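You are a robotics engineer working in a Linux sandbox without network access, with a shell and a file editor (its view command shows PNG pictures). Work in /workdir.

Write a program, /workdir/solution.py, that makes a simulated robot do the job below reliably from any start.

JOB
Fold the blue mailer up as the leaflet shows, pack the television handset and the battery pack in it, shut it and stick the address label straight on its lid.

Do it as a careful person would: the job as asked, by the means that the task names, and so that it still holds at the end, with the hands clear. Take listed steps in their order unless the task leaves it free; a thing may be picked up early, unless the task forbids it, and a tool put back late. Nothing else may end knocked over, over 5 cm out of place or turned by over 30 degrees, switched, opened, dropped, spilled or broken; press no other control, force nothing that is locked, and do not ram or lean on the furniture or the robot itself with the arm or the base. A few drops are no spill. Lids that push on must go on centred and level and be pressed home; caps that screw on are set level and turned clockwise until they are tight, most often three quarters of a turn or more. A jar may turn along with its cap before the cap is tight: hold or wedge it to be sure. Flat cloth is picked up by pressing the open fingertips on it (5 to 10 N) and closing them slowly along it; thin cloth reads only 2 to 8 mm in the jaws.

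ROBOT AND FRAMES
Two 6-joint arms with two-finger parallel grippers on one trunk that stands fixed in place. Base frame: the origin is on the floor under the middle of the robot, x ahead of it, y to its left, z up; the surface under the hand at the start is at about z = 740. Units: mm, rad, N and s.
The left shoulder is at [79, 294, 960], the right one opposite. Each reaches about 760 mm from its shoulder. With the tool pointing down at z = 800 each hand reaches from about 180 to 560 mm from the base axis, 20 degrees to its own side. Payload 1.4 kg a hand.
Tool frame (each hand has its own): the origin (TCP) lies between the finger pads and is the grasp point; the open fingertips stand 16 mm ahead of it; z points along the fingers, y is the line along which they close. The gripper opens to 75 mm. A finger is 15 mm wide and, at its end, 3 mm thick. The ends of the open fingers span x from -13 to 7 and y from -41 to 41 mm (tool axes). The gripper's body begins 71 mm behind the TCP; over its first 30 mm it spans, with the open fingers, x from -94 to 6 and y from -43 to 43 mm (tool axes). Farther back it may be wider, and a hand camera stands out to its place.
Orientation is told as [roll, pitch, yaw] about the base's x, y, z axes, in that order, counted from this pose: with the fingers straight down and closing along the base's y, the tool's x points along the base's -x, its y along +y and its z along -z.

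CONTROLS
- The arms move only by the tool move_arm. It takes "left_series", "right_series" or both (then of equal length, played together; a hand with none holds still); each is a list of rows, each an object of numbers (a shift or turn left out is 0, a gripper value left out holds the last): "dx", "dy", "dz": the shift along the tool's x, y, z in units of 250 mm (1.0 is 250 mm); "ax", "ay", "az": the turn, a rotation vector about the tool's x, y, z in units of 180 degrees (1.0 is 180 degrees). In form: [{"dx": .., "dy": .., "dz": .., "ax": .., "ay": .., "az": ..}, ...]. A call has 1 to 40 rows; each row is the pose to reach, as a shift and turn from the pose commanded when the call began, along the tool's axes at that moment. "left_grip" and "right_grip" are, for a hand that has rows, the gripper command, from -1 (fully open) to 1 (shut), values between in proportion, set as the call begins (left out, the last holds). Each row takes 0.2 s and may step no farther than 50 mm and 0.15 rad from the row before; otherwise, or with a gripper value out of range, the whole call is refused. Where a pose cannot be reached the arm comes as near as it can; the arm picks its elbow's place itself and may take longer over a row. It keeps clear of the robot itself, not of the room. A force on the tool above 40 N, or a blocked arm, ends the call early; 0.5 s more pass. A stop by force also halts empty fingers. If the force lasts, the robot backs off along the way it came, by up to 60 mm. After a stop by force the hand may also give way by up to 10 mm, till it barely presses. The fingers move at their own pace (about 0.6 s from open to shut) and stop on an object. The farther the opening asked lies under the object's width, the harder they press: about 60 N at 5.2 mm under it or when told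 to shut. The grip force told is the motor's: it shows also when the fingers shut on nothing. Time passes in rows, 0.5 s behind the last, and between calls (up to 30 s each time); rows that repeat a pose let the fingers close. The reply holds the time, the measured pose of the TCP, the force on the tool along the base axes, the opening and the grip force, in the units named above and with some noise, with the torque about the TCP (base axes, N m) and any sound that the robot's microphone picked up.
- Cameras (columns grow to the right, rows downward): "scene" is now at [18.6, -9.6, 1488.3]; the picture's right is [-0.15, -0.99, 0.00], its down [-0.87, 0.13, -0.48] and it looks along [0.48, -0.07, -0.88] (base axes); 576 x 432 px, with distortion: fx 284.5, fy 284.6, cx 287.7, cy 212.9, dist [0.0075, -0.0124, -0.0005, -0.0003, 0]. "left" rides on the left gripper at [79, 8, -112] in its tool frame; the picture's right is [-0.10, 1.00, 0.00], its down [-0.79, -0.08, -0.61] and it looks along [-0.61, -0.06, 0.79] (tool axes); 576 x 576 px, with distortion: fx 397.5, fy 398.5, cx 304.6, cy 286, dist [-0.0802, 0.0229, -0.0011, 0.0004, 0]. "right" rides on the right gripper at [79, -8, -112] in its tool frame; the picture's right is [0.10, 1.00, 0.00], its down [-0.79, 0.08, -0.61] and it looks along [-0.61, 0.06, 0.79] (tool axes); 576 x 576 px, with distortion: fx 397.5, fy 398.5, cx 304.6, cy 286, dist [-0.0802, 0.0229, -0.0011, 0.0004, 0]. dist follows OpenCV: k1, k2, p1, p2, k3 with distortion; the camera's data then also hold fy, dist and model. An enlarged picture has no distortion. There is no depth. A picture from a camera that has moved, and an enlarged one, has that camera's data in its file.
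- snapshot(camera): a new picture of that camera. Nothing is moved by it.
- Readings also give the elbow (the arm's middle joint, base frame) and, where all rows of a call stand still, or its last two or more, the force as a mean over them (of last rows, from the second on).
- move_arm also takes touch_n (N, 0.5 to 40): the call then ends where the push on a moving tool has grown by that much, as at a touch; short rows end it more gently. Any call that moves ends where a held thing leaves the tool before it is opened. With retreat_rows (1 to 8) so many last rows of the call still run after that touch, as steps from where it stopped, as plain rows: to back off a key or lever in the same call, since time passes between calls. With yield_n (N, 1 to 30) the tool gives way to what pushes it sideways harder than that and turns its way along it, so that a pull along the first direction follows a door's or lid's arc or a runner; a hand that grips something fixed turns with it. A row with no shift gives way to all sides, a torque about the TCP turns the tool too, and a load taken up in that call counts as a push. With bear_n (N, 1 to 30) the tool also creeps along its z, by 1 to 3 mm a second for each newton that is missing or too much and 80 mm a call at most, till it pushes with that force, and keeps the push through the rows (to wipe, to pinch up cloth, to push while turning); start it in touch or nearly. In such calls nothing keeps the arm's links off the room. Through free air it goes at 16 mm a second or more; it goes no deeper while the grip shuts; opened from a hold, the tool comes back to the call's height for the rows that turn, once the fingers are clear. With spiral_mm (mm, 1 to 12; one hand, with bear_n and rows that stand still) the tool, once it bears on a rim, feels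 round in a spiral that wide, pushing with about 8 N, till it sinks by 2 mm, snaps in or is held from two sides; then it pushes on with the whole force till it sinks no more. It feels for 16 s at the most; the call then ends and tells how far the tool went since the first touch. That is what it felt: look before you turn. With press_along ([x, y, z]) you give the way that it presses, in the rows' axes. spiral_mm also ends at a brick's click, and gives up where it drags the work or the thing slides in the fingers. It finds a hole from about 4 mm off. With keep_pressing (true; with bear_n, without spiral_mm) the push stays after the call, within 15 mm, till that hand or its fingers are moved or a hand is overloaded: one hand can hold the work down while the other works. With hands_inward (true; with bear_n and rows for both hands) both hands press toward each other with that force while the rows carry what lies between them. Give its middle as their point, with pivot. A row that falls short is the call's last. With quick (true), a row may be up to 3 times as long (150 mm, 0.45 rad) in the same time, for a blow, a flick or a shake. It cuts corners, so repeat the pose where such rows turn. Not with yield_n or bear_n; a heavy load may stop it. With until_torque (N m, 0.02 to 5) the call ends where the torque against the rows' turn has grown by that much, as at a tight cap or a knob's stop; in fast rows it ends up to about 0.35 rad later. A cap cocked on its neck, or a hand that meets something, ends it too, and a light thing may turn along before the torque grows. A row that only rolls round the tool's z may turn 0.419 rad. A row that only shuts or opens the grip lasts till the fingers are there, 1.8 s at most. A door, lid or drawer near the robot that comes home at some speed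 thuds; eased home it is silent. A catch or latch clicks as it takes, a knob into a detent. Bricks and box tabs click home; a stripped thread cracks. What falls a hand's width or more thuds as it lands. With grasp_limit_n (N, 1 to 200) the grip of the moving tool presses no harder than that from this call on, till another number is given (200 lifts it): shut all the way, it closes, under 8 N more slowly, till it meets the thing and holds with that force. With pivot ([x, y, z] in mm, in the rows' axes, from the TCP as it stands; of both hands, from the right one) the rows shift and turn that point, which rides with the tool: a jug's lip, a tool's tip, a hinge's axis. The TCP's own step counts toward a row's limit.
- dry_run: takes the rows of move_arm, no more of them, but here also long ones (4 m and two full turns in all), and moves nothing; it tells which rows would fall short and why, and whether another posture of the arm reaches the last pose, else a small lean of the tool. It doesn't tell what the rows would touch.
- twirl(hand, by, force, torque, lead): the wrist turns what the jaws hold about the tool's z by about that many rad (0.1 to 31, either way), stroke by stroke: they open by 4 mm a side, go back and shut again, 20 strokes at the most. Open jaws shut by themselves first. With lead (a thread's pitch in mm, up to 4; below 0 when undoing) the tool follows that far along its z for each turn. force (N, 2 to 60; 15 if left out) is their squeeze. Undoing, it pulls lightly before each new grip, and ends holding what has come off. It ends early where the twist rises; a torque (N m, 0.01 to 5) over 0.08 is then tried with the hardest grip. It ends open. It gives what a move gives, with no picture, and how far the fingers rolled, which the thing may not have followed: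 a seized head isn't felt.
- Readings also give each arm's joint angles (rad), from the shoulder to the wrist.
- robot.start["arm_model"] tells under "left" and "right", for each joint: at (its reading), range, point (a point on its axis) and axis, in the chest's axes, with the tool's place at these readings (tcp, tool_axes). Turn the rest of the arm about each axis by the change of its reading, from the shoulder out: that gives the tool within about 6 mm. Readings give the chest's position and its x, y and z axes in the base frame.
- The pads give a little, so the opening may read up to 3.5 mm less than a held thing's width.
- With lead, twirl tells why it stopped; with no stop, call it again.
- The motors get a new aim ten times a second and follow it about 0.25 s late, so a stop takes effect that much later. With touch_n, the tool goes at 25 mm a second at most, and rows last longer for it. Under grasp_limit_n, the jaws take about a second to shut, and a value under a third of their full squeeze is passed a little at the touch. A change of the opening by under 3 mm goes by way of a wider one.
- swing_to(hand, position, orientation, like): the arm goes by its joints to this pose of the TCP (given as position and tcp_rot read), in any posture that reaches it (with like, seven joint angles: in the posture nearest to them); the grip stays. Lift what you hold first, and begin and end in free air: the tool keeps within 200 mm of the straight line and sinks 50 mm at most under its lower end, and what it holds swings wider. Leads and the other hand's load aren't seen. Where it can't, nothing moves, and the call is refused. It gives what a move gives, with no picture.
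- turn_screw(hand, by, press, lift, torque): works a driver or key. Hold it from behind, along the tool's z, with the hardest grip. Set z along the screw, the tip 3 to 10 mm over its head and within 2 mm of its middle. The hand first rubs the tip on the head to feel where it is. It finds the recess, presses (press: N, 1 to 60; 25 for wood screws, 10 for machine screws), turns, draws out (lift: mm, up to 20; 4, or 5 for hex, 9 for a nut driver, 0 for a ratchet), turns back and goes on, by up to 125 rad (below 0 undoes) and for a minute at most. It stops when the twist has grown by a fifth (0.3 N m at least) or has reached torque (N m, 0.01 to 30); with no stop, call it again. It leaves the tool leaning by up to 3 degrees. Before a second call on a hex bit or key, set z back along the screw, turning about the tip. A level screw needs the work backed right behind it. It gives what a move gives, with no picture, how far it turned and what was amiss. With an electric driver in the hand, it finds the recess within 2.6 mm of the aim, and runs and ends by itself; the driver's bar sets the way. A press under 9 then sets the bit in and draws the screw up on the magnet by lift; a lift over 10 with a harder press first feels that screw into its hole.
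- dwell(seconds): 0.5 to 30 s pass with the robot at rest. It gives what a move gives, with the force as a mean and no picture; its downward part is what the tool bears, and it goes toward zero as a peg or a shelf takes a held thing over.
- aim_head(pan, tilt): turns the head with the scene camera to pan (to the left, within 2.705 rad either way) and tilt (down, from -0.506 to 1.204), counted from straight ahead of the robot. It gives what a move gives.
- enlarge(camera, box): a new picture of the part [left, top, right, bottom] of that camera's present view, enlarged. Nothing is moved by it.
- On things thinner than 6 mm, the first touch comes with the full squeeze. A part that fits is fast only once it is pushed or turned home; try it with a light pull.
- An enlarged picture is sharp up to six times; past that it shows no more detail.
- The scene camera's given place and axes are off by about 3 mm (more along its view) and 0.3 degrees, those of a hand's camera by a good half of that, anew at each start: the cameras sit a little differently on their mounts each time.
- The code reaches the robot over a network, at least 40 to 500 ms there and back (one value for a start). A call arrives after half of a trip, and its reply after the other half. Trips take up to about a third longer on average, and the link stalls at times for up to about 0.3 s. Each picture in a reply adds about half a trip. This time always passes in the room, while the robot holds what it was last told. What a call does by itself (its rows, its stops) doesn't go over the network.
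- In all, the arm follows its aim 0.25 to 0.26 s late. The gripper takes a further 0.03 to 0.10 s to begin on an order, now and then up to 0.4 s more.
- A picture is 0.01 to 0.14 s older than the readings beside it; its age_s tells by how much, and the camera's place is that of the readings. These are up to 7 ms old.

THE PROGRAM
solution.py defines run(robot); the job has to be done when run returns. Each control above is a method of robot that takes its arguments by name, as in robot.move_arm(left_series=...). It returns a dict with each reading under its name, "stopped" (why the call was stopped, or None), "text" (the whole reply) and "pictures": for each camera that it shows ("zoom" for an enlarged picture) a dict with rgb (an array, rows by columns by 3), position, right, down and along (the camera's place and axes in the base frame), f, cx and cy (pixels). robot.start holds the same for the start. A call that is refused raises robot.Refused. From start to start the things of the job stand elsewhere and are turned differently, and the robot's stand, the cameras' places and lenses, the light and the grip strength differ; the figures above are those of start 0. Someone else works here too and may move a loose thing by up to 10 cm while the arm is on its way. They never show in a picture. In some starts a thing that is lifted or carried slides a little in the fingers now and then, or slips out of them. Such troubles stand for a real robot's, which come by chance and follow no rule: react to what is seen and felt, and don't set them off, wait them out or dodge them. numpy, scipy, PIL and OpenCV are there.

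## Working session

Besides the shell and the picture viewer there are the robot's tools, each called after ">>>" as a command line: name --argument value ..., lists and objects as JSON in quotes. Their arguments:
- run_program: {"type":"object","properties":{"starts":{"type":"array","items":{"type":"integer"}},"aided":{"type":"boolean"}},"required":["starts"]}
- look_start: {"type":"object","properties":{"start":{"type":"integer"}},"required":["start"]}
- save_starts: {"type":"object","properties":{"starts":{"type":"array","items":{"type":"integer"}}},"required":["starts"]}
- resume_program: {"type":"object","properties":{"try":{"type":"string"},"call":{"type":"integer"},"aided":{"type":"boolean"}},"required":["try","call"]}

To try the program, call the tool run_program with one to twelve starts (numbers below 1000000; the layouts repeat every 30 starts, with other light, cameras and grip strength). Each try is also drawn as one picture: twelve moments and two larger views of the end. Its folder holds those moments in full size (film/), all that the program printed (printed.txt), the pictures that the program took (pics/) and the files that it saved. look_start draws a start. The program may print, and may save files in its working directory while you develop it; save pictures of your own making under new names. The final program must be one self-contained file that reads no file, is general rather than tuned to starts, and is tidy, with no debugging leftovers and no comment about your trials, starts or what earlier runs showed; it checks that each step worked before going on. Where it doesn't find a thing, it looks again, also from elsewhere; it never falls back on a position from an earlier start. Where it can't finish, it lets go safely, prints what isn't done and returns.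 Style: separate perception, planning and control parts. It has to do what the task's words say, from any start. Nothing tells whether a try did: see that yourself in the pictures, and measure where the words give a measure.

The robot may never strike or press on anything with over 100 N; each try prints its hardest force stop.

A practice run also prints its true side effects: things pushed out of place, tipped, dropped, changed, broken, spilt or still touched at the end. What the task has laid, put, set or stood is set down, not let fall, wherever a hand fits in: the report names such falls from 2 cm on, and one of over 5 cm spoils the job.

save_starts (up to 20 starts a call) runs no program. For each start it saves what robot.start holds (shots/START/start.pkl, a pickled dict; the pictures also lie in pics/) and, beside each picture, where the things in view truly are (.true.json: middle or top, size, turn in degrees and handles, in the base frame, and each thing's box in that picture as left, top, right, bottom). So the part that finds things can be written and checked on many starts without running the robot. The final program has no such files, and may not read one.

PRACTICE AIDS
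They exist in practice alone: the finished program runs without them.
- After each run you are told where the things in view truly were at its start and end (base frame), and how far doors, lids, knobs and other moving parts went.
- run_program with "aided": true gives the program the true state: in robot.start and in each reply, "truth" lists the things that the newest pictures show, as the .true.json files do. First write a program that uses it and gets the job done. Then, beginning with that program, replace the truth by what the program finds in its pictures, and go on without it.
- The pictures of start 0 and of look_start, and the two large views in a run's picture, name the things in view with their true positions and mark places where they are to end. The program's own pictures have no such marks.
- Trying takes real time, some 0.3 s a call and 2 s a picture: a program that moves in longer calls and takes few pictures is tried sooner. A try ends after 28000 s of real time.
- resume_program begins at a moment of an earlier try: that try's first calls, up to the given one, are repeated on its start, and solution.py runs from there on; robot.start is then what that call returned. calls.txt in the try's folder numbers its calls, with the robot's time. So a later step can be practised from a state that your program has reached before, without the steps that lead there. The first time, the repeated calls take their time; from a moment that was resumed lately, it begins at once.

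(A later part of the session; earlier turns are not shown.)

```bash
cd /workdir; cat src/c_planning.py
```

```text
# ======================================================================================
# Planning: where the fingers go to fold, pack and label
# ======================================================================================

TIP = vec(1, 0, 16)         # the end of the shut fingers in the tool's frame
OPEN = 75.0
SHOULDER = vec(79, 294)     # the left one
TABLE_FRICTION = 0.45
CREASE_GIVES = 15.0         # the angle from which a fresh crease keeps some of its fold
CREASE_MOMENT = 1.1         # N mm for each mm of a crease, once it gives
FRONT_EDGE = vec(-26, -114.5)
FLAT_PLACE = Place(300, 70, -90)    # where the flat blank is clear of the trunk and the leaflet
WALL_PLACE = Place(417, 70, -90)    # where a hand has room between the trunk and the front wall
WORK_PLACE = Place(407, 70, -90)    # where the ears and the side walls are folded, and the tray is packed
WING_PLACES = {RIGHT: Place(400, 50, -92), LEFT: Place(400, -30, -88)}   # where a hand can turn a wing
LID_PLACES = {RIGHT: Place(400, 70, -122), LEFT: Place(400, -50, -58)}   # where it can straddle the lid
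SHUT_PLACE = Place(390, 10, -92)
WING_FOLD = 110.0           # how far a wing is turned before it is pressed flat
FLAP_FOLD = 116.0           # how far the tuck flap is creased
FLAT_GAP = 12.0             # the opening at which a wing is squeezed onto the lid
TUCK_GAP = 56.0             # the opening at which the fingers straddle the flap's crease
TABS = 2                    # of each side wall
WALL_STOP = 139.0           # how far a wall folds before its ears meet the card


@dataclass
class Way:
    """A pose of the tool, told by where its point `at` is, and the push it exerts there."""
    point: np.ndarray
    axes: np.ndarray
    force: np.ndarray = field(default_factory=lambda: np.zeros(3))
    at: np.ndarray = field(default_factory=TIP.copy)
    rows: int = 1

    @property
    def tcp(self):
        return self.point - self.axes @ self.at

    def moved(self, shift=0.0, force=(0, 0, 0), rows=1):
        return Way(self.point + shift, self.axes, vec(*force), self.at, rows)

    def toward(self, other, share):
        point = self.tcp + self.axes @ other.at
        return Way(point + (other.point - point) * share,
                   self.axes @ rotation(rotvec(self.axes.T @ other.axes) * share),
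                   self.force + (other.force - self.force) * share, other.at)


def tool(camera, lean=0.0, toward=None):
    """Tool axes with the camera on the given side and the fingers leaning `toward`."""
    camera = unit(camera)
    axes = np.column_stack([camera, np.cross(-UP, camera), -UP])
    return turn(unit(np.cross(-UP, camera if toward is None else toward)), lean) @ axes


def leading(axes, direction):
    """The point of the shut fingers' end that is foremost in a direction."""
    x, y, _ = direction @ axes
    return TIP + vec(7 * np.tanh(6 * x), 3 * np.tanh(6 * y), 0)


def crease_length(name):
    panel = PANELS[name]
    on_hinge = np.abs((panel.outline - panel.hinge) @ np.cross(panel.axis, UP)) < 0.5
    return np.ptp(panel.outline[on_hinge] @ panel.axis)


def lever_of(name, point):
    """How far a point (u, v) of a panel is from the panel's crease."""
    panel = PANELS[name]
    return abs((vec(*point, 0) - panel.hinge) @ np.cross(panel.axis, UP))


def rest_after(angle):
    """The angle to which a crease springs back after a brief fold."""
    return 0.55 * (angle - CREASE_GIVES)


def crease_moment(name, angle, rest):
    """What a crease pushes back with (N mm): a spring up to its farthest fold, then it gives."""
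    farthest = CREASE_GIVES + max(rest / 0.55, rest)
    share = np.clip((angle - rest) / (farthest - rest), 0, 1)
    return crease_length(name) * share * CREASE_MOMENT


@dataclass
class Mailer:
    place: Place
    angles: dict

    def way(self, point, axes, force=(0, 0, 0), at=TIP, rows=1):
        """A way given in the mailer's frame."""
        frame = self.place.axes
        return Way(self.place.world(point), frame @ axes, frame @ vec(*force), vec(*at), rows)

    def bent(self, changes):
        return Mailer(self.place, {**self.angles, **changes})

    def slope(self, name, edge):
        """How far a panel's free edge has risen from the table, as an angle."""
        rise = folded(self.angles, name, (*edge, 0))[2] / lever_of(name, edge)
        return np.degrees(np.arcsin(np.clip(rise, 0, 1)))

    def push(self, name, point, angle, axes, load=1.0, clear=0.0, at=None):
        """The fingers on the outside of a panel (`clear` mm off it), folding it to an angle."""
        frame, shift = panel_frames({**self.angles, name: angle})[name]
        flat = vec(*point, -clear)
        force = load * crease_moment(name, angle, self.angles[name]) / lever_of(name, point)
        normal = frame @ UP
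        return self.way(frame @ flat + shift, axes, normal * force,
                        leading(axes, normal) if at is None else at)

    def push_edge(self, name, edge, angle, axes, thrust, overlap=0.0, gap=0.0, load=1.0):
        """A finger's back on a panel's free edge, thrusting it toward its crease as it rises.

        The finger reaches `overlap` mm past the edge; once the panel leans away from the finger,
        it is the tip that pushes, on the panel's face.
        """
        frame = panel_frames({**self.angles, name: angle})[name][0]
        flat_inward = np.cross(PANELS[name].axis, UP)
        inward, normal = frame @ flat_inward, frame @ UP
        ahead = np.sign(flat_inward @ axes[:, 1])
        tip = leading(axes, flat_inward) + vec(0, ahead * gap / 2, 0)
        shaft = unit(vec(0, ahead * 0.19, -1))
        if normal @ axes @ shaft < 0:
            return self.push(name, edge + flat_inward[:2] * overlap, angle, axes, load, at=tip)
        way = self.push(name, edge, angle, axes, load, at=tip + shaft * overlap)
        thrust *= min(normal @ axes @ shaft * 2, 1)
        return way.moved(force=way.force + self.place.axes @ inward * thrust)


def heading(degrees):
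    return vec(cos(degrees), sin(degrees), 0)


def between(first, last, step=14.0):
    """Even steps after the first value, up to the last."""
    return np.linspace(first, last, int(np.ceil(abs(last - first) / step)) + 1)[1:]


def prying(mailer, name, edge, slope, axes):
    """A finger that raises a panel by its edge; an inner wall bends at three creases."""
    mailer, thrust = mailer.bent({name: 0.0}), np.interp(slope, (25, 54), (9.5, 3))
    if name[0] == "inner":
        outer = np.interp(slope, (20, 54), (0, 12))
        slope = (slope - outer) / 2
        mailer = mailer.bent({("outer", name[1]): outer, ("top", name[1]): slope})
    return mailer.push_edge(name, edge, slope, axes, thrust)


def holding(mailer, side):
    """A hand that holds the base down, leaning in over its own side wall."""
    u, lean = (38, 30) if mailer.angles["outer", side] > 60 else (45, 33)
    return mailer.way((u * side, 0, CARD), tool(side * U, lean, -side * U), -15 * UP)


def resisting(holder, way):
    """A holding hand that takes up its share of the other hand's push."""
    return holder.moved(force=holder.force - 0.6 * way.force * (1, 1, 0))


def on_wing(mailer, wall, lid=0.0, load=1.0, wing=0.0):
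    """The right fingers shut on the right wing, holding the back wall and the lid at two angles."""
    wing = max(wing, np.interp(wall, (0, 70), (48, 20)))
    frame, shift = panel_frames({"back": wall, "lid": lid, ("wing", RIGHT): wing})["wing", RIGHT]
    axes = frame @ turn(UP, 8) @ tool(-V, 90, -U)
    tip = frame @ vec(109, 176, CARD / 2) + shift
    moment = crease_moment("back", wall, mailer.angles["back"]) + 1
    moment += np.interp(wall, (WALL_STOP - 10, WALL_STOP + 7), (0, 200))
    force = (moment + crease_moment("lid", -lid, -mailer.angles["lid"])) / 61
    line = folded({"back": wall}, "back", (tip[0], 54 + moment / force, CARD / 2))
    return mailer.way(line, axes, force * load * turn(U, wall) @ UP, TIP + (line - tip) @ axes)


def tipping(mailer, angle):
    """The right fingers on the lid, tipping the blank back about its back crease."""
    point = folded(mailer.angles, "lid", (35, 165, CARD))
    return mailer.way(V * 54 + turn(U, -angle) @ (point - V * 54), tool(U, 30, V))


def at_front_wall(angle):
    """The axes of the left hand at the front wall: it leans outward, and over as the wall folds."""
    share = np.interp(angle, (55, 110), (0, 1))
    return turn(U, 29 + 10 * share) @ turn(V, -22) @ tool(heading(184 - 18 * share))


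def behind_front_wall(mailer, angle, load=1.0):
    """The left fingers behind the front wall as it folds."""
    thrust = load * np.interp(angle, (45, 70), (4, 0))
    way = mailer.push_edge("front", FRONT_EDGE, angle, at_front_wall(angle), thrust, 15, load=load)
    up_the_wall = mailer.place.axes @ vec(0, -cos(angle), sin(angle))
    return way.moved(force=way.force + load * np.interp(angle, (40, 60, 110, 135), (0, 1.5, 1.5, 0.75)) * up_the_wall)


def behind_ear(mailer, side, angle, load=1.0, clear=0.0):
    """The fingers under the lid's wing, pushing a back ear forward; its wall gives a little."""
    ear = ("back ear", side)
    wall = np.interp(angle - mailer.angles[ear], (0, 20), (mailer.angles["back"], 93))
    return mailer.bent({"back": wall}).push(ear, (side * 133, 76), angle, tool(-V, 58, -side * U), load, clear)


def on_ear(mailer, wall, side, angle):
    """The fingers shut on an ear from above, holding it at an angle and its wall near upright."""
    back, lean, upright = (1, 32, 88) if wall == "back" else (-1, 0, 85)
    stand = np.interp(angle, (20, 100), (mailer.angles[wall], upright))
    frame, shift = panel_frames({wall: stand, (wall + " ear", side): angle})[wall + " ear", side]
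    camera, ahead = side * back * U, -back * V
    axes = turn(UP, -side * back * lean) @ np.column_stack([camera, np.cross(ahead, camera), ahead])
    return mailer.way(frame @ vec(side * (127 - 2 * back), back * 83, CARD / 2) + shift, frame @ axes)


def at_side_wall(side, forward=4.0, inward=4.0):
    return turn(V, inward * side) @ tool(-V, forward, V)


# Strokes that roll a side wall: the opening, and for each way the inner fingertip's u and w,
# the hand's lean and the push's u and w.
WEDGE = (0, ((196, 54, 18, -3, 0), (188, 40, 38, -2.5, 0), (175, 21, 43, -2.5, 0), (161, 12, 43, -3, 0)))
LIFT = (0, ((150, 28, 40, -1.5, 1.5), (132, 44, 37, -2, 1), (108, 54, 37, -2.5, 0), (103, 72, 42, -2, 1),
            (94, 84, 50, -2, 0.5), (80, 82, 62, -2.5, -1), (70, 72, 70, -2.5, -2)))
STRADDLE = (62, ((134, 76, 40, 0, 0), (92, 78, 40, -1, 0), (56, 78, 38, -2.5, 0)))
TUCK = ((56, ((50, 66, 25, -2.5, -2),)), (50, ((52, 53, 10, -1.5, -3),)),
        (45, ((55, 40, 3, 0, -2),)), (34, ((66, 28, 0, 0, -2),)), (20, ((80, 25, 0, 0, -2),)))
PINCHES = ((20, -2), (11, 16), (13, 19), (16, 22), (20, 25))    # of a rolled wall: the squeeze and the push down


def rolling(mailer, side, stroke):
    gap, ways = stroke
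    return [mailer.way((side * u, 0, w), at_side_wall(side, np.interp(u, (111, 186), (13, 4)), lean),
                       (side * out, 0, up), TIP + vec(0, side * (gap / 2 + 1), 0), 3)
            for u, w, lean, out, up in ways]


def ironing(mailer, side, inward, press, rows=3, lean=71.0):
    """The back of the lower finger on the ridge of a raised side wall."""
    return mailer.way((94 * side, 0, 64), at_side_wall(side, 10, lean), (-inward * side, 0, -press),
                      TIP + vec(0, -7.2 * side, -24), rows)


def pinching(mailer, side, height, push, rows=5):
    """The fingers on both faces of a rolled side wall, pushing down."""
    return mailer.way((95 * side, -4, height), at_side_wall(side, 13, 0), -push * UP, rows=rows)


# How a thing is packed: its widths across the axes that may be gripped, the fingers' pitch, the
# camera's heading in the mailer's frame, the v at which it is lowered and laid down, and its roll.
PACKING = {HANDSET: ({0: HANDSET.width}, 0, 180, 10, 30, 15),
           BATTERY: ({90: BATTERY.length}, 12, 270, -17, -30, 0)}
FLAP_ROOM = 11.0            # how far the battery pack is then slid back, to leave room for the tuck flap
WIDTHS = {HANDSET: {0: HANDSET.width}, BATTERY: {0: BATTERY.width, 90: BATTERY.length}}
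PITCHES = (0, 14, -14, 28, -26, 42, 54)
LOOKS = (115, 42)           # the heights from which the hand looks on its way down to a thing
Grasp = namedtuple("Grasp", "camera pitch width")


def grasps(place, across, pitches):
    """Grasps of a lying thing, given its widths across some of its axes, least leaning first."""
    options = [Grasp((place.yaw + axis + half) % 360, pitch, width) for pitch in pitches
               for axis, width in across.items() for half in (0, 180)]
    return sorted(options, key=lambda g: 2 * abs(g.pitch) + 0.3 * abs(g.camera - 170) + g.width)


def on_thing(point, grasp, height=0.0):
    """The fingers astride a thing whose underside is at a point or some way above it."""
    side = heading(grasp.camera)
    axes = tool(side, grasp.pitch, -side)
    lowest = 7 if grasp.pitch >= 0 else -9
    return Way(point + (lowest - 1) * side + (3 + height) * UP, axes, at=TIP + lowest * U)


def carrying(points, grasp, camera):
    """Ways through points, with the camera going round by the robot's side to a new heading."""
    lengths = np.cumsum(np.linalg.norm(np.diff(points, axis=0)[:, :2], axis=1)) + 1
    lengths = np.r_[0, lengths] / lengths[-1]
    shares = np.unique(np.r_[lengths, 0.35, 0.7])
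    return [on_thing(vec(*(np.interp(share, lengths, axis) for axis in np.transpose(points))),
                     grasp._replace(camera=grasp.camera + (camera - grasp.camera) * share))
            for share in shares]


def on_side_wall(mailer, side, height=40.0):
    """The fingers on both faces of a locked side wall, clear of the lid."""
    return mailer.way((95 * side, -8, height), at_side_wall(side, 32, 0))


def on_flap(mailer, angle, load=1.0):
    """The right fingers shut on the tuck flap from its side; the lid goes back as it folds."""
    rest = mailer.angles["lid"]
    lid = rest + load * np.interp(angle, (30, FLAP_FOLD), (0, 1)) * (27 - mailer.angles["back"] - rest)
    frame, shift = panel_frames({**mailer.angles, "lid": lid, "flap": angle})["flap"]
    return mailer.way(frame @ vec(54, 238, CARD / 2) + shift, frame @ at_lid_edge(RIGHT, 32))


def at_lid_edge(side, skew):
    """Tool axes, in the flat blank's frame, of fingers that come at the lid from one side."""
    return turn(UP, skew * side) @ tool(-V, 90, -side * U)


def on_raised_wing(mailer, side, angle):
    """The fingers shut on a wing of the raised lid."""
    frame, shift = panel_frames({**mailer.angles, ("wing", side): angle})["wing", side]
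    return mailer.way(frame @ vec(112 * side, 176, CARD / 2) + shift, frame @ at_lid_edge(side, 6))


def astride_lid(mailer, side, ahead, height, gap, push=0.0):
    """One finger behind the lid and the other over its inside, `ahead` mm past a wing's crease."""
    frame, shift = panel_frames(mailer.angles)["lid"]
    return mailer.way(frame @ vec((87 - ahead) * side, 165, height) + shift, frame @ at_lid_edge(side, 16),
                      -side * U * push, TIP + vec(0, side * gap / 2, 0), 2)


def on_lid(mailer, slope, point, load=1.0, clear=0.0):
    """The left fingers on the outside of the lid, which they bring over to a slope."""
    wall = np.interp(load * (slope - mailer.angles["back"] - mailer.angles["lid"]), (0, 20),
                     (mailer.angles["back"], 91))
    axes = tool(-V, np.interp(slope, (60, 150), (70, 45)), U)
    return mailer.bent({"back": wall}).push("lid", point, slope - wall, axes, load, clear)


def on_wall_top(mailer, side, v):
    """A finger laid across a side wall's top, where it holds the tray down clear of the lid."""
    axes = turn(UP, -20 * side) @ tool(-V, 68, -side * U)
    return mailer.way((98 * side, v, 63), axes, -16 * UP, TIP + vec(0, -4.4 * side, -7.5))


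def astride_flap(mailer, slope, angle, lever, load=1.0, press=0.0):
    """The right hand's front fingertip on the tuck flap and its other fingertip on the lid."""
    angles = {"back": 90, "lid": slope - 90, "flap": angle}
    frames = panel_frames(angles)
    front, corner = folded(angles, "flap", (22, 220 + lever, 0)), folded(angles, "lid", (22, 220, 0))
    along = -frames["lid"][0] @ V
    foot = corner + along * ((front - corner) @ along)
    back = foot + along * np.sqrt(TUCK_GAP ** 2 - np.sum((front - foot) ** 2))
    across = unit(front - back)
    force = frames["lid"][0] @ UP * press
    if load:
        force += frames["flap"][0] @ UP * load * crease_moment("flap", angle, mailer.angles["flap"]) / lever
    return mailer.way((front + back) / 2, np.column_stack([U, across, np.cross(U, across)]), force)


# The flap's way in: the lid's slope, the flap's angle, the finger's lever, its share of the push, and the press.
GUIDING = ((147, 118, 42, 1, 1), (154, 116, 37, 0.9, 1.5), (160, 108, 28, 0.55, 2))

LabelGrasp = namedtuple("LabelGrasp", "camera pitch skew")
LABEL_SPOT = vec(22, 0, 61)         # the label's middle on the shut lid, as the leaflet shows it
LABEL_FREE = 68.0                   # how much of the label stands out of the fingers
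LABEL_END = 27.5                    # how much of it stands free of the feeder
LABEL_GAPS = {42: 40, 50: 40, 58: 43, 66: 54, 73: 70}   # the fingers' pitches, and the openings that straddle that end


def label_grasps():
    """Grasps of the label's free end, each with a place for the box; the easiest come first."""
    places = (SHUT_PLACE, Place(395, -15, -75), Place(395, -25, -58), Place(395, -30, -42))
    options = [(LabelGrasp(camera, pitch, skew), place) for camera in SIDES for pitch in LABEL_GAPS
               for skew in (0, 18, -18, 34, -34) for place in places]
    return sorted(options, key=lambda o: o[0].pitch + 0.3 * abs(o[0].skew) + 0.15 * (o[1].yaw + 92))


def at_label(grasp, pitch):
    """Tool axes of fingers that slope down along the label, one above it and one below."""
    return tool(grasp.camera * U, 90 - pitch, V) @ turn(V, grasp.skew)


def on_label(label, grasp, rise=0.0):
    """Ways to the label's free end: before it, behind it, under it, lifting it, and shut on it.

    The lower finger turns the end up first, since the label jams if the fingers shut on it edge-on.
    """
    frame, pitch = Mailer(replace(label, yaw=label.yaw + 90), {}), grasp.pitch

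    def bending(angle, gap):
        end = vec(0, LABEL_END * (1 - cos(angle)) - LABEL.length / 2, LABEL.top + rise + LABEL_END * sin(angle))
        return end + turn(U, -pitch) @ vec(0, 12, gap / 2)

    under, lifting = (bending(angle, LABEL_GAPS[pitch]) for angle in (-9, pitch - 14))
    points = under + vec(0, -30, 22), under - 11 * V, under, lifting, bending(pitch, 6)
    return [frame.way(point, at_label(grasp, pitch)) for point in points]


def laying_label(mailer, grasp, slope):
    """The fingers with the label, whose far end stays on the lid as its slope lessens."""
    chord = LABEL_FREE - 1.5 * (1 - slope / 46)
    point = vec(0, LABEL.length / 2 - 6 - chord * cos(slope), 3 + chord * sin(slope))
    return mailer.way(LABEL_SPOT + point, at_label(grasp, 42))


def rubbing(mailer, label):
    """The left hand that holds the shut box, and the right one's lanes over the label."""
    holder = Way(mailer.place.world((-76, 0, LABEL_SPOT[2])), tool(-U, 38, -V), -12 * UP)
    lanes = [(u * (-1) ** index, v) for index, v in enumerate((34, 17, 0, -17, -34)) for u in (-22, 22)]
    return holder, [Way(mailer.place.world((label.x + u, label.y + v, LABEL_SPOT[2])), tool(-U, 20, V), -4 * UP)
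                    for u, v in lanes]


def route(start, goal, hindrance, low, cell):
    """Places through which the flat blank slides to a goal over the least hindrance."""
    radius, yaws = int(310 / cell), goal.yaw + np.arange(0, 360, 10.0)
    padded = np.pad(hindrance.astype(np.float32), radius)
    x, y = (low[i] + cell * np.arange(hindrance.shape[i]) for i in range(2))
    rows, columns = (x > 245) & (x < 485), (y > -205) & (y < 155)
    masks = [blank_mask(yaw, cell, radius).astype(np.float32) for yaw in yaws]
    toll = 1 + np.array([cv2.matchTemplate(padded, mask, cv2.TM_CCORR)[rows][:, columns] for mask in masks]).clip(0)
    nodes = np.stack(np.meshgrid(yaws, x[rows], y[columns], indexing="ij"), -1).reshape(-1, 3)
    index = np.arange(toll.size).reshape(toll.shape)
    graph = sparse.csr_matrix((toll.size, toll.size))
    for step in list(np.ndindex(3, 3, 3))[:13]:
        step = np.array(step) - 1
        a, b = (grid[:, 1:-1, 1:-1].ravel() for grid in (index, np.roll(index, step, (0, 1, 2))))
        cost = np.linalg.norm(step * (2.5, 1, 1)) * (toll.ravel()[a] + toll.ravel()[b])
        graph += sparse.csr_matrix((cost, (a, b)), graph.shape)
    inner = index[:, 1:-1, 1:-1].ravel()
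    first, last = (inner[(np.abs(wrap(nodes[inner, 0] - p.yaw))
                          + np.abs(nodes[inner, 1:] - (p.x, p.y)).sum(1)).argmin()]
                   for p in (start, goal))
    toward, path = dijkstra(graph, False, last, True)[1], [first]
    while path[-1] != last:
        path.append(toward[path[-1]])
    places = [start] + [Place(*nodes[i, [1, 2, 0]]) for i in path[2:-1:2]] + [goal]
    turns = np.unwrap([place.yaw for place in places], period=360)
    return [replace(place, yaw=yaw) for place, yaw in zip(places, turns)]


def dragging(points, splay, place, side):
    """A hand that presses on its point of the card, leaning so that friction does not wedge it down."""
    spot = place.world(points[side])
    reach = np.linalg.norm(spot[:2] - SHOULDER * (1, -side))
    lean = np.interp(reach, (400, 600), (-14, 22)) + np.interp(spot[0], (205, 245), (-10, 0))
    return Way(spot, turn(V, -lean) @ tool(-side * V, splay, side * V))


def drag_points(path):
    """Two points of the blank that stay side by side and within reach along a path."""
    middle = Place(max(p.x for p in path), path[0].y, (path[0].yaw + path[-1].yaw) / 2)
    nearer = np.clip(middle.x - 420, 0, 35)
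    inside = cv2.erode(blank_mask(0, 1.0, 300), np.ones((37, 37)))
    points = {}
    for side in SIDES:
        trials = [middle.axes.T @ vec(-nearer, -y * side, CARD) for y in range(135, 60, -5)]
        points[side] = next((p for p in trials if inside[int(p[0]) + 300, int(p[1]) + 300]),
                            trials[-1])
    return points


def viewing(point, target):
    """A way at a point from which the hand's camera has the target in view."""
    away = (point - target) * (1, 1, 0) - vec(90, 0, 0)
    pitch = np.degrees(np.arctan2(np.linalg.norm(away), point[2] - target[2] + 128))
    return Way(point, tool(away, np.clip(pitch - 38, 0, 25), -unit(away)))


def first_stations(place):
    """Pairs of poses from which both hands see the blank, wherever it lies."""
    return [{side: viewing(vec(x, -y * side, TABLE + height), place.world(V * 60))
             for side in SIDES} for x, y, height in ((390, 230, 130), (300, 130, 120), (250, 240, 190))]


def working_stations(place):
    """Pairs of poses like those of the folding, from which the hands see the blank."""
    mailer = Mailer(replace(WORK_PLACE, x=place.x + 65), {})

    def poses(side):
        out = side * U
        return [mailer.way((150 * side, 0, 110), tool(out - 0.2 * V, 10, -out)),
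                mailer.way((130 * side, -20, 120), tool(-0.8 * out - 0.6 * V, 35)),
                mailer.way((100 * side, -60, 110), tool(-V, 40, -out)),
                mailer.way((110 * side, -90, 120), tool(0.5 * out - V, 20, V - 0.5 * out))]
    return [dict(zip(SIDES, pair)) for pair in zip(*map(poses, SIDES))]


def search_stations(side):
    """Poses that leave different parts of the table open to the head, and show others to the hand."""
    views = ((210, 430, 270, 570), (330, 430, 390, 570), (230, 280, 360, 320), (330, 150, 460, 190),
             (430, 400, 560, 520))
    return [viewing(vec(x, -y * side, TABLE + 190), vec(to_x, -to_y * side, TABLE)) for x, y, to_x, to_y in views]


def watching(place, side):
    """A pose beside the mailer from which the hand's camera sees all of it."""
    frame = Place(np.clip(place.x, 345, 430), np.clip(place.y, -60, 70), -90)
    out, lean = (230, 50) if side == RIGHT else (208, 42)
    return Mailer(frame, {}).way((out * side, -40, 130), tool(-V, lean, -side * U))


def in_the_way(thing, place):
    """Whether a thing lies where the blank and the hands will need the table."""
    return place.world(corners(thing))[:, 1].min() < 335


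def free_spot(thing, others, reachable):
    """Where a thing is laid aside: within easy reach, and clear of the other things."""
    def room(spot):
        gaps = [np.abs(place.world(corners(other) * share)[:, :2] - spot) - corners(thing)[0, :2]
                for other, place in others.items() for share in (0, 0.5, 1)]
        return reachable(vec(*spot, TABLE)), min([45] + [gap.max(1).min() for gap in gaps])

    spots = [vec(x, y) for y in (378, 425) for x in (335, 385, 435, 475)]
    return max(spots if thing is HANDSET else spots[3::-1] + spots[4:], key=room)
```

```bash
cd /workdir; cat src/f_walls.py src/i_run.py
```

```text
    # ---- sliding the blank ----

    def slide(self, path, pressing):
        """Press both hands on the card, as a function of its place says, and take it along a path."""
        tracks = {}
        for side in SIDES:
            ways = [pressing(place, side) for place in path]
            drags = [10 * TABLE_FRICTION * step / max(np.linalg.norm(step), 15)
                     for step in np.diff([way.point for way in ways], axis=0)]
            tracks[side] = [way.moved(force=drag - 10 * UP) for way, drag in zip(ways, [0] + drags)]
        self.reach({side: track[0].moved(UP * 14) for side, track in tracks.items()},
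                   dict.fromkeys(SIDES, 0))
        self.bear({side: track[0] for side, track in tracks.items()}, 10)
        self.go({side: [replace(track[0], force=track[1].force)] + track[1:] for side, track in tracks.items()},
                step=15)
        for _ in range(4):
            lags = {side: (track[-1].point - self.hands[side].point(track[-1].at)) * (1, 1, 0)
                    for side, track in tracks.items()}
            span = unit(tracks[RIGHT][-1].point - tracks[LEFT][-1].point)
            stretch = (lags[RIGHT] - lags[LEFT]) @ span * span / 2
            lags = {side: lag - side * stretch for side, lag in lags.items()}
            if max(map(np.linalg.norm, lags.values())) < 5:
                break
            self.go({side: [self.hands[side].way.moved(lag, self.hands[side].way.force, 2)]
                     for side, lag in lags.items()})
        self.lift_off(SIDES)
        self.mailer.place = path[-1]

    def square_up(self, goal):
        """Slide and turn the flat blank to the place where it is folded."""
        for _ in range(14):
            self.find_blank()
            place = self.mailer.place
            if place.distance(goal) < 12 and abs(wrap(place.yaw - goal.yaw)) < 4:
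                return
            path = route(place, goal, *hindrances(self.eyes.scene()))
            beyond = [abs(p.yaw - place.yaw) > 52 for p in path] + [True]
            path = path[:beyond.index(True)]
            self.slide(path, partial(dragging, drag_points(path), 14))
        raise Setback("the blank does not follow the hands")

    # ---- the back wall ----

    def open_wing(self):
        holder = self.mailer.way((-70, 170, CARD), tool(-V, 22, unit(V + U)))
        self.pry(RIGHT, ("wing", RIGHT), (138.5, 177), turn(V, -4) @ tool(-V, 6, V), holder, 54)
        self.go({RIGHT: [self.hands[RIGHT].way.moved(self.mailer.place.axes @ vec(34, 0, -15))]}, step=12)
        self.mailer.angles["wing", RIGHT] = rest_after(54)
        self.lift_off(SIDES)

    def grip_wing(self, holder):
        """Hold the base down with the left hand and take the right wing in the other."""
        mailer, gap = self.mailer, 42
        wall, wing = mailer.angles["back"], mailer.angles["wing", RIGHT]
        grip = on_wing(mailer, wall, mailer.angles["lid"], 0, wing - 10)
        if wall < 15 and wing < 40:
            lower = TIP - vec(0, gap / 2 + 3, 0)
            ways = [replace(grip, point=mailer.place.world(point), at=lower)
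                    for point in ((160, 155, 45), (156, 178, 12), (152, 178, 3), (118, 178, 3))]
        else:
            ways = [grip.moved(-back * grip.axes @ UP) for back in (48, 0)]
        self.reach({LEFT: holder.moved(UP * 14), RIGHT: ways[0]}, {RIGHT: gap, LEFT: 0})
        self.bear({LEFT: holder}, 15)
        self.go({RIGHT: ways[1:]}, step=10)
        self.go({RIGHT: [grip.moved(rows=5)]}, {RIGHT: 0})

    def release_wing(self, wall, lid):
        """Let the creases spring back to about the given angles, and draw the fingers off."""
        free = on_wing(self.mailer, wall, lid, 0)
        self.go({RIGHT: [free]}, step=15)
        self.go({}, {RIGHT: 30})
        self.go({RIGHT: [free.moved(-50 * free.axes @ UP)]})
        self.lift_off(SIDES)

    def raise_lid(self):
        """Fold the back wall far enough for the lid to stay off the table."""
        mailer = self.mailer
        self.grip_wing(mailer.way((15, -22, CARD), tool(-U, 14, heading(30))))
        self.go({RIGHT: [on_wing(mailer, wall, min(80 - wall, 0))
                        for wall in between(mailer.angles["back"], 96)]}, step=15)
        self.body.wait(3)
        self.go({RIGHT: [on_wing(mailer, 75, 0, 0.5)]}, step=15)
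        self.release_wing(49, -2)

    def fold_back_wall(self):
        """Take the wall over by the lid's wing; the lid stays upright and so bends back."""
        mailer = self.mailer
        rest, lid = mailer.angles["back"], mailer.angles["lid"]
        self.grip_wing(mailer.way((15, -32, CARD), tool(-U, 22, heading(50))))
        self.go({LEFT: [self.hands[LEFT].way.moved(force=mailer.place.axes @ V * 3 - UP * 16)],
                 RIGHT: [on_wing(mailer, wall, np.interp(wall, (80, WALL_STOP), (lid, -62)))
                        for wall in between(rest, WALL_STOP + 7)]}, step=15)
        self.crease(RIGHT)
        self.go({RIGHT: [on_wing(mailer, 112, -48, 0.4)]}, step=15)
        self.release_wing(86, -33)

    def shift_to(self, goal):
        """Slide the blank, whose side walls still lie flat, a short way."""
        points = {side: vec(128 * side, -12, CARD) for side in SIDES}
        self.slide([self.mailer.place, goal], partial(dragging, points, 14))

    # ---- the front wall and the ears ----

    def prop_front_wall(self):
        """Tip the blank up by its lid and let its front edge down on the left fingers."""
        mailer = self.mailer
        prop = mailer.way((FRONT_EDGE[0] + 9, FRONT_EDGE[1] + 10, 2), at_front_wall(0))
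        self.reach({RIGHT: tipping(mailer, -10), LEFT: prop.moved(mailer.place.axes @ vec(0, -26, 12))},
                   dict.fromkeys(SIDES, 0))
        self.go({RIGHT: [tipping(mailer, angle) for angle in between(-10, 25, 4)]})
        DEV.get("hook", lambda *_: 0)("tipped")  # DEV
        self.go({LEFT: [prop.moved(UP * 5, rows=5), prop.moved(force=-3 * UP, rows=4)]})
        self.go({RIGHT: [tipping(mailer, angle) for angle in between(25, -8, 5)]})
        DEV.get("hook", lambda *_: 0)("let down")  # DEV
        mailer.place = replace(mailer.place, x=mailer.place.x + 4)

    def fold_front_wall(self):
        mailer, ahead = self.mailer, self.mailer.place.axes @ V
        first = max(mailer.angles["front"], 16)
        flat = mailer.angles["front"] < 12
        if flat:
            self.prop_front_wall()
        else:
            self.reach({LEFT: behind_front_wall(mailer, first, 0).moved(-14 * ahead)}, {LEFT: 0})
        holder = mailer.way((10, 8, CARD), tool(heading(-14), 27, -U), -18 * UP)
        self.reach({RIGHT: holder.moved(UP * 30)}, {RIGHT: 0})
        left = self.hands[LEFT].way
        self.go({RIGHT: [holder.moved(UP * 14), holder.moved(UP * 4, -UP * 2, 5), replace(holder, rows=8)],
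                 LEFT: [left, left, left.moved(force=flat * (4 * ahead - 3 * UP))]})
        DEV.get("hook", lambda *_: 0)("propped")  # DEV
        ways = [behind_front_wall(mailer, angle) for angle in (first, *between(first, WALL_STOP, 6))]
        ways[0].rows = 6
        self.go({LEFT: ways, RIGHT: [resisting(holder, way) for way in ways]}, step=15)
        DEV.get("hook", lambda *_: 0)("over")  # DEV
        self.crease(LEFT)
        self.go({LEFT: [behind_front_wall(mailer, *way) for way in ((112, 0.4), (80, 0), (60, 0))]},
                step=15)
        self.lift_off(SIDES, 70)

    def hold_for_ears(self, side):
        """Hold the far side wall down, and make the other hand ready for the ears of its side."""
        mailer = self.mailer
        holder = mailer.way((-140 * side, -12, CARD), tool(-side * U - 0.4 * V, 22, side * U))
        self.reach({-side: holder.moved(UP * 14), side: watching(mailer.place, side)}, dict.fromkeys(SIDES, 0))
        self.bear({-side: holder}, 14)

    def nudge_back_ear(self, side):
        """Push a back ear out from under the wing."""
        mailer = self.mailer
        rest, outward = mailer.angles["back ear", side], mailer.place.axes @ U * side
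        start = behind_ear(mailer, side, rest, 0, 13)
        self.hold_for_ears(side)
        self.reach({side: start.moved(40 * outward)})
        self.go({side: [start] + [behind_ear(mailer, side, a) for a in between(rest, 92)]}, step=12)
        self.go({side: [self.hands[side].way.moved(force=self.hands[side].way.force, rows=4),
                        behind_ear(mailer, side, 60, 0), behind_ear(mailer, side, 40, 0).moved(35 * outward)]})
        self.lift_off(SIDES, 70)

    def fold_ears(self, side, walls):
        self.hold_for_ears(side)
        for wall in walls:
            self.twist_ear(side, wall)
        self.lift_off([-side], 70)

    def twist_ear(self, side, wall):
        """Take an ear in the fingers and turn it far enough for it to rest square to its wall."""
        mailer, rest = self.mailer, self.mailer.angles[wall + " ear", side]
        first = max(rest, 14)
        grip = on_ear(mailer, wall, side, first)
        astride = replace(grip, point=on_ear(mailer, wall, side, rest).point)
        self.reach({side: astride.moved(-48 * astride.axes @ UP)}, {side: 34})
        self.go({side: [astride]}, step=15)
        self.go({side: [grip.moved(rows=5)]}, {side: 0}, grasp_limit_n=25)
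        self.go({side: [on_ear(mailer, wall, side, angle) for angle in between(first, 150)]})
        self.body.wait(10)
        self.go({side: [on_ear(mailer, wall, side, angle) for angle in between(150, 90)]})
        self.go({}, {side: 18}, grasp_limit_n=200)
        self.lift_off([side], 55)

    # ---- the side walls ----

    def raise_side_wall(self, side):
        """Pry a side wall up, push it upright and crease its top."""
        mailer, holder = self.mailer, holding(self.mailer, -side)
        inner, edge, upright = ("inner", side), vec(side * 224.5, 0), at_side_wall(side, 4, -4)
        u, _, w = np.abs(folded(mailer.angles, inner, (*edge, 0)))
        if w < 13:
            self.pry(side, inner, edge, upright, holder, 54)
        else:
            first = rolling(mailer, side, WEDGE)[0].moved()
            if u > 185:
                first = mailer.way((side * (u + 12), 0, np.clip(w - 12, 4, 50)), upright)
            self.reach({side: first, -side: holder.moved(UP * 14)}, dict.fromkeys(SIDES, 0))
            self.bear({-side: holder})
        self.push_side_wall(side, rolling(mailer, side, WEDGE), holder)
        if u > 185 and self.hands[side].push() @ mailer.place.axes @ U * side > -0.8:
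            raise Setback("a side wall slipped off the finger")
        self.push_side_wall(side, rolling(mailer, side, LIFT), holder)
        self.iron_ridge(side, holder)

    def push_side_wall(self, side, ways, holder, gap=0):
        DEV["chunk"] = DEV.get("roll chunk", 40)  # DEV
        self.body.insist({side: ways, -side: [resisting(holder, way) for way in ways]}, {side: gap}, step=10)

    def iron_ridge(self, side, holder):
        """Press the narrow strip at the top of a raised side wall flat."""
        mailer = self.mailer
        for ways in (((3.5, 4),), ((4.5, 12), (5.5, 21, 6)), ((5.5, 21, 8, 60), (5.5, 21, 12, 60))):
            self.push_side_wall(side, [ironing(mailer, side, *way) for way in ways], holder)
        eased = ironing(mailer, side, 2, 2, 5)
        self.go({side: [eased, eased.moved(mailer.place.axes @ vec(75 * side, 0, 22))], -side: [holder]}, step=20)
        self.lift_off([-side], 80)

    def press_side_wall(self, side):
        """Press on the ridge of a side wall whose tabs stand in their slots, till they click."""
        mailer, holder = self.mailer, holding(self.mailer, -side)
        self.reach({side: ironing(mailer, side, 0, 0, 1, 76).moved(14 * UP), -side: holder.moved(UP * 14)},
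                   dict.fromkeys(SIDES, 0))
        self.bear({-side: holder})
        for ways in (((0, 0), (0.5, 4, 4)), ((1, 14, 6),), ((2, 22, 8),)):
            if self.body.clicks < TABS:
                self.push_side_wall(side, [ironing(mailer, side, *way, lean=76) for way in ways], holder)
        self.lift_off(SIDES, 40)

    def lock_side_wall(self, side):
        """Tuck a creased side wall's inner panel in and stroke it down till its tabs click."""
        mailer, holder = self.mailer, holding(self.mailer, -side)
        first = rolling(mailer, side, STRADDLE)[0].moved(mailer.place.axes @ vec(16 * side, 0, 14))
        self.reach({side: first, -side: holder.moved(UP * 14)}, {side: STRADDLE[0], -side: 0})
        self.bear({-side: holder})
        for stroke in (STRADDLE, *TUCK):
            self.push_side_wall(side, rolling(mailer, side, stroke), holder, stroke[0])
        self.lock_tabs(side)
        self.lift_off([side], 100)
        self.lift_off([-side], 80)

    def lock_tabs(self, side):
        """Pinch the wall together, then stroke it downward till both of its tabs have clicked."""
        mailer, move = self.mailer, self.body.insist
        for grip, push in PINCHES:
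            move({side: [pinching(mailer, side, 28, 0, 3)]}, {side: 11.5})
            move({side: [pinching(mailer, side, 27, min(push, 4), 6)]}, {side: 0}, grasp_limit_n=grip)
            rolled = self.hands[side].gap > 2.5 * CARD
            if rolled and push > 0 and self.body.clicks < TABS:
                move({side: [pinching(mailer, side, height, push) for height in (22, 16, 12)]})
                move({side: [pinching(mailer, side, 14, 0, 3)]})
            move({}, {side: 17}, grasp_limit_n=200)
            move({side: [pinching(mailer, side, 28, 0, 2)]})
            if self.body.clicks >= TABS or not rolled:
                break

    # ---- choosing the next step from what is seen ----

    def lies_at(self, goal, within, turned):
        place = self.mailer.place
        return place.distance(goal) < within and abs(wrap(place.yaw - goal.yaw)) < turned

    def at(self, goal, slide, step, within=14.0, holder=None):
        """A step, or first the slide that brings the mailer to where the step is done."""
        name = "slide the mailer to " + step.name
        eased = self.attempts[name]
        if self.holder == holder and self.lies_at(goal, within + 3 * eased, within / 3 + eased):
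            return step
        return Step(name, partial(slide, goal))

    def falls_short(self, crease, least, step):
        """Whether a crease needs a step; with each attempt a little less will do."""
        return self.mailer.angles[crease] < least - 3 * self.attempts[step.name]

    def next_fold(self):
        """The next step toward the open tray; None once that stands."""
        angles = self.mailer.angles
        if angles["back"] < 35:
            wing = Step("raise a wing", self.open_wing, {("wing", RIGHT): 28})
            lid = Step("raise the lid", self.raise_lid, {"back": 45, "lid": 0, ("wing", RIGHT): 28})
            return self.at(FLAT_PLACE, self.shift_to, wing if angles["wing", RIGHT] < 17 else lid)
        if self.locked or max(angles["outer", side] for side in SIDES) > 20:
            return self.next_side_wall()
        return self.next_wall() or self.at(WORK_PLACE, self.shift_to, self.next_ear() or self.next_side_wall())

    def next_wall(self):
        angles = self.mailer.angles
        back = Step("fold the back wall", self.fold_back_wall, {"back": 82, "lid": -33, ("wing", RIGHT): 22}
                    | {("back ear", side): -12 for side in SIDES})
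        front = Step("fold the front wall", self.fold_front_wall, {"front": 82})
        for wall, step in (("back", back), ("front", front)):
            untouched = max(angles[wall + " ear", side] for side in SIDES) < 25
            if untouched and self.falls_short(wall, 77, step):
                return self.at(WALL_PLACE, self.shift_to, step)
        return None

    def next_ear(self):
        angles = self.mailer.angles
        for side in (LEFT, RIGHT):
            name = HAND_NAME[side]
            nudge = Step(f"free the {name} back ear", partial(self.nudge_back_ear, side), {("back ear", side): 38})
            if self.falls_short(("back ear", side), 24, nudge):
                return nudge
            walls = [wall for wall in ("front", "back") if angles[wall + " ear", side] < 72]
            if walls:
                return Step(f"fold the {name} ears", partial(self.fold_ears, side, walls),
                            {(wall + " ear", side): 89 for wall in walls})
        return None

    def next_side_wall(self):
        for side in (side for side in SIDES if side not in self.locked):
            name, outer, top, inner = HAND_NAME[side], ("outer", side), ("top", side), ("inner", side)
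            angles, rolled = self.mailer.angles, {outer: 90, top: 90, inner: 90}
            step = Step(f"press the {name} wall home", partial(self.press_side_wall, side), rolled)
            stands = angles[outer] > 80 and angles[top] + angles[inner] > 160
            if self.body.clicks >= TABS or stands and self.attempts[step.name] > 2:
                self.locked.add(side)
                self.body.clicks = 0
                continue
            if angles[outer] <= 33 or angles[top] + angles[inner] <= 38:
                step = Step(f"raise the {name} wall", partial(self.raise_side_wall, side),
                            {outer: 52, top: 33, inner: 33})
            elif not stands:
                step = Step(f"lock the {name} wall", partial(self.lock_side_wall, side), rolled)
            return self.at(WORK_PLACE, self.bring_tray, step, 16) if self.locked else step
        return None

    def next_packing(self):
        for thing in (HANDSET, BATTERY):
            if thing not in self.packed:
                return self.at(WORK_PLACE, self.bring_tray,
                               Step(f"pack the {thing.name}", partial(self.fetch, thing)), 21)
        return None

    def fetch(self, thing):
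        """Pack a thing, or first lay it where the hand can get at it."""
        place = self.locate(thing)
        across, pitch = PACKING[thing][:2]
        if self.choose_grasp(place, across, (pitch,)):
            return self.pack(thing, place)
        if not self.choose_grasp(place, WIDTHS[thing], PITCHES):
            self.bring_tray(WING_PLACES[LEFT])
        self.stow(thing, place)

    def next_shutting(self):
        """The next step toward the shut lid; None once it is shut."""
        angles = self.mailer.angles
        slope = angles["back"] + angles["lid"]
        if slope > 176.5:
            return None
        if slope < 100:
            jobs = [("flap", 52, RIGHT, LID_PLACES, Step("fold the tuck flap", self.fold_flap, {"flap": 63}))]
            for side in SIDES:
                wing, name = ("wing", side), HAND_NAME[side]
                jobs += [(wing, 45, side, WING_PLACES,
                          Step(f"turn the {name} wing", partial(self.fold_wing, side), {wing: 58})),
                         (wing, 85, side, LID_PLACES,
                          Step(f"crease the {name} wing", partial(self.flatten_wing, side), {wing: 92}))]
            for crease, least, side, places, step in jobs:
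                if self.falls_short(crease, least, step):
                    return self.at(places[side], partial(self.bring_tray, holder=-side), step, 17, -side)
        crease = Step("crease the lid", self.crease_lid, {"lid": 48})
        firmness = 1.1 + 0.15 * min(self.attempts["tuck the lid in"], 2)
        tuck = Step("tuck the lid in", partial(self.tuck_flap, firmness), {"lid": 90, "flap": 88})
        if slope > 160:
            return Step("press the lid home", self.press_lid, {"lid": 90})
        if slope < 100:
            return self.at(SHUT_PLACE, self.bring_tray, crease, 18)
        return self.at(SHUT_PLACE, self.drag_tray, crease if slope < 122 else tuck, 33)

    def next_labelling(self):
        if self.label is not None:
            rub = Step("rub the label down", self.rub_label)
            return None if self.rubbed or self.attempts[rub.name] > 2 else rub
        if self.pinched:
            return Step("lay the label", self.lay_label)
        if LABEL not in self.things:
            return Step("find the label", partial(self.locate, LABEL))
        grasp, place = self.choose_label_grasp(self.things[LABEL])
        return self.at(place, self.turn_box, Step("stick the label on", partial(self.stick_label, grasp)), 20)

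    def take_stock(self, picture):
        """Note what is in the open tray, or where the label is on the shut lid."""
        place, angles = self.mailer.place, self.mailer.angles
        slope = angles["back"] + angles["lid"]
        if len(self.locked) == len(SIDES) and slope < 100:
            self.packed = {thing for thing in PACKING if share_inside(picture, place, thing) > 0.2}
            log("   inside", np.round([share_inside(picture, place, t) * 100 for t in PACKING]))  # DEV
        if slope > 165:
            self.label = label_on_lid(picture, place, LABEL_SPOT[2] + 2)
            log("   label", self.label)  # DEV

    def work_through(self, choose):
        """Do the steps that are chosen, looking after each, until none is left."""
        self.attempts.clear()
        while step := choose():
            self.attempts[step.name] += 1
            if self.attempts[step.name] > MOST_ATTEMPTS:
                raise Setback(f"the attempts to {step.name} failed")
            log(f"--- {step.name} (call {DEV['n']})")  # DEV
            try:
                step.act()
            except Setback as setback:
                print(f"Trying to {step.name}: {setback}.")
                log("!!! setback", setback)  # DEV
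                self.recover()
            self.take_stock(self.persist(partial(self.look, step.expected)))
            DEV.get("after", lambda *_: 0)(self, step)  # DEV

    def recover(self):
        """Put down what is carried, let go of the card and draw both hands back."""
        self.holder = None
        if self.carried and self.hands[LEFT].gap > 30:
            with suppress(Setback):
                self.lay_aside(self.hands[LEFT].point() + 10 * UP)
        self.carried = None
        for side, hand in self.hands.items():
            with suppress(Setback):
                unloaded = Way(hand.point(), hand.pose()[1], rows=3)
                gap = 0 if side == RIGHT and self.pinched else min(hand.gap + 14, OPEN)
                self.body.insist({side: [unloaded]}, {side: gap}, grasp_limit_n=200)
                if hand.point()[2] < TABLE + 120:
                    back = hand.way.moved(-45 * hand.way.axes @ UP)
                    self.body.insist({side: [back, self.overhead(side, back, 130)]}, step=20, free=True)

    def persist(self, act):
        """Try something until it works."""
        for attempts_left in reversed(range(MOST_ATTEMPTS)):
            try:
                return act()
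            except Setback as setback:
                log("!!! setback", setback)  # DEV
                self.recover()
                if not attempts_left:
                    raise
                print(f"Trying again: {setback}.")

    def survey(self, stations):
        self.find_blank()
        self.calibrate(stations(self.mailer.place))

    def clear_table(self):
        for thing in (HANDSET, BATTERY):
            self.locate(thing)
        for thing in (HANDSET, BATTERY):
            if in_the_way(thing, self.things[thing]):
                self.stow(thing, self.things[thing])

    def prepare(self):
        """Calibrate the hands, clear the table and bring the blank to where it is folded."""
        self.body.call("aim_head", pan=0.0, tilt=1.07)
        self.persist(partial(self.survey, first_stations))
        self.persist(self.clear_table)
        self.persist(partial(self.square_up, FLAT_PLACE))
        self.persist(partial(self.survey, working_stations))


def run(robot):
    job = Job(robot)
    stages = {"fold the tray": job.next_fold, "pack it": job.next_packing,
              "shut it": job.next_shutting, "label it": job.next_labelling}
    undone = list(stages)
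    try:
        job.prepare()
        for name, choose in stages.items():
            job.work_through(choose)
            undone.remove(name)
        print(f"Done; the label is {abs(job.label.yaw):.0f} degrees off straight.")
    except Setback as setback:
        print(f"Giving up, as {setback}. Not done: {', '.join(undone)}.")
        job.recover()
    with suppress(Setback):
        job.park()
```

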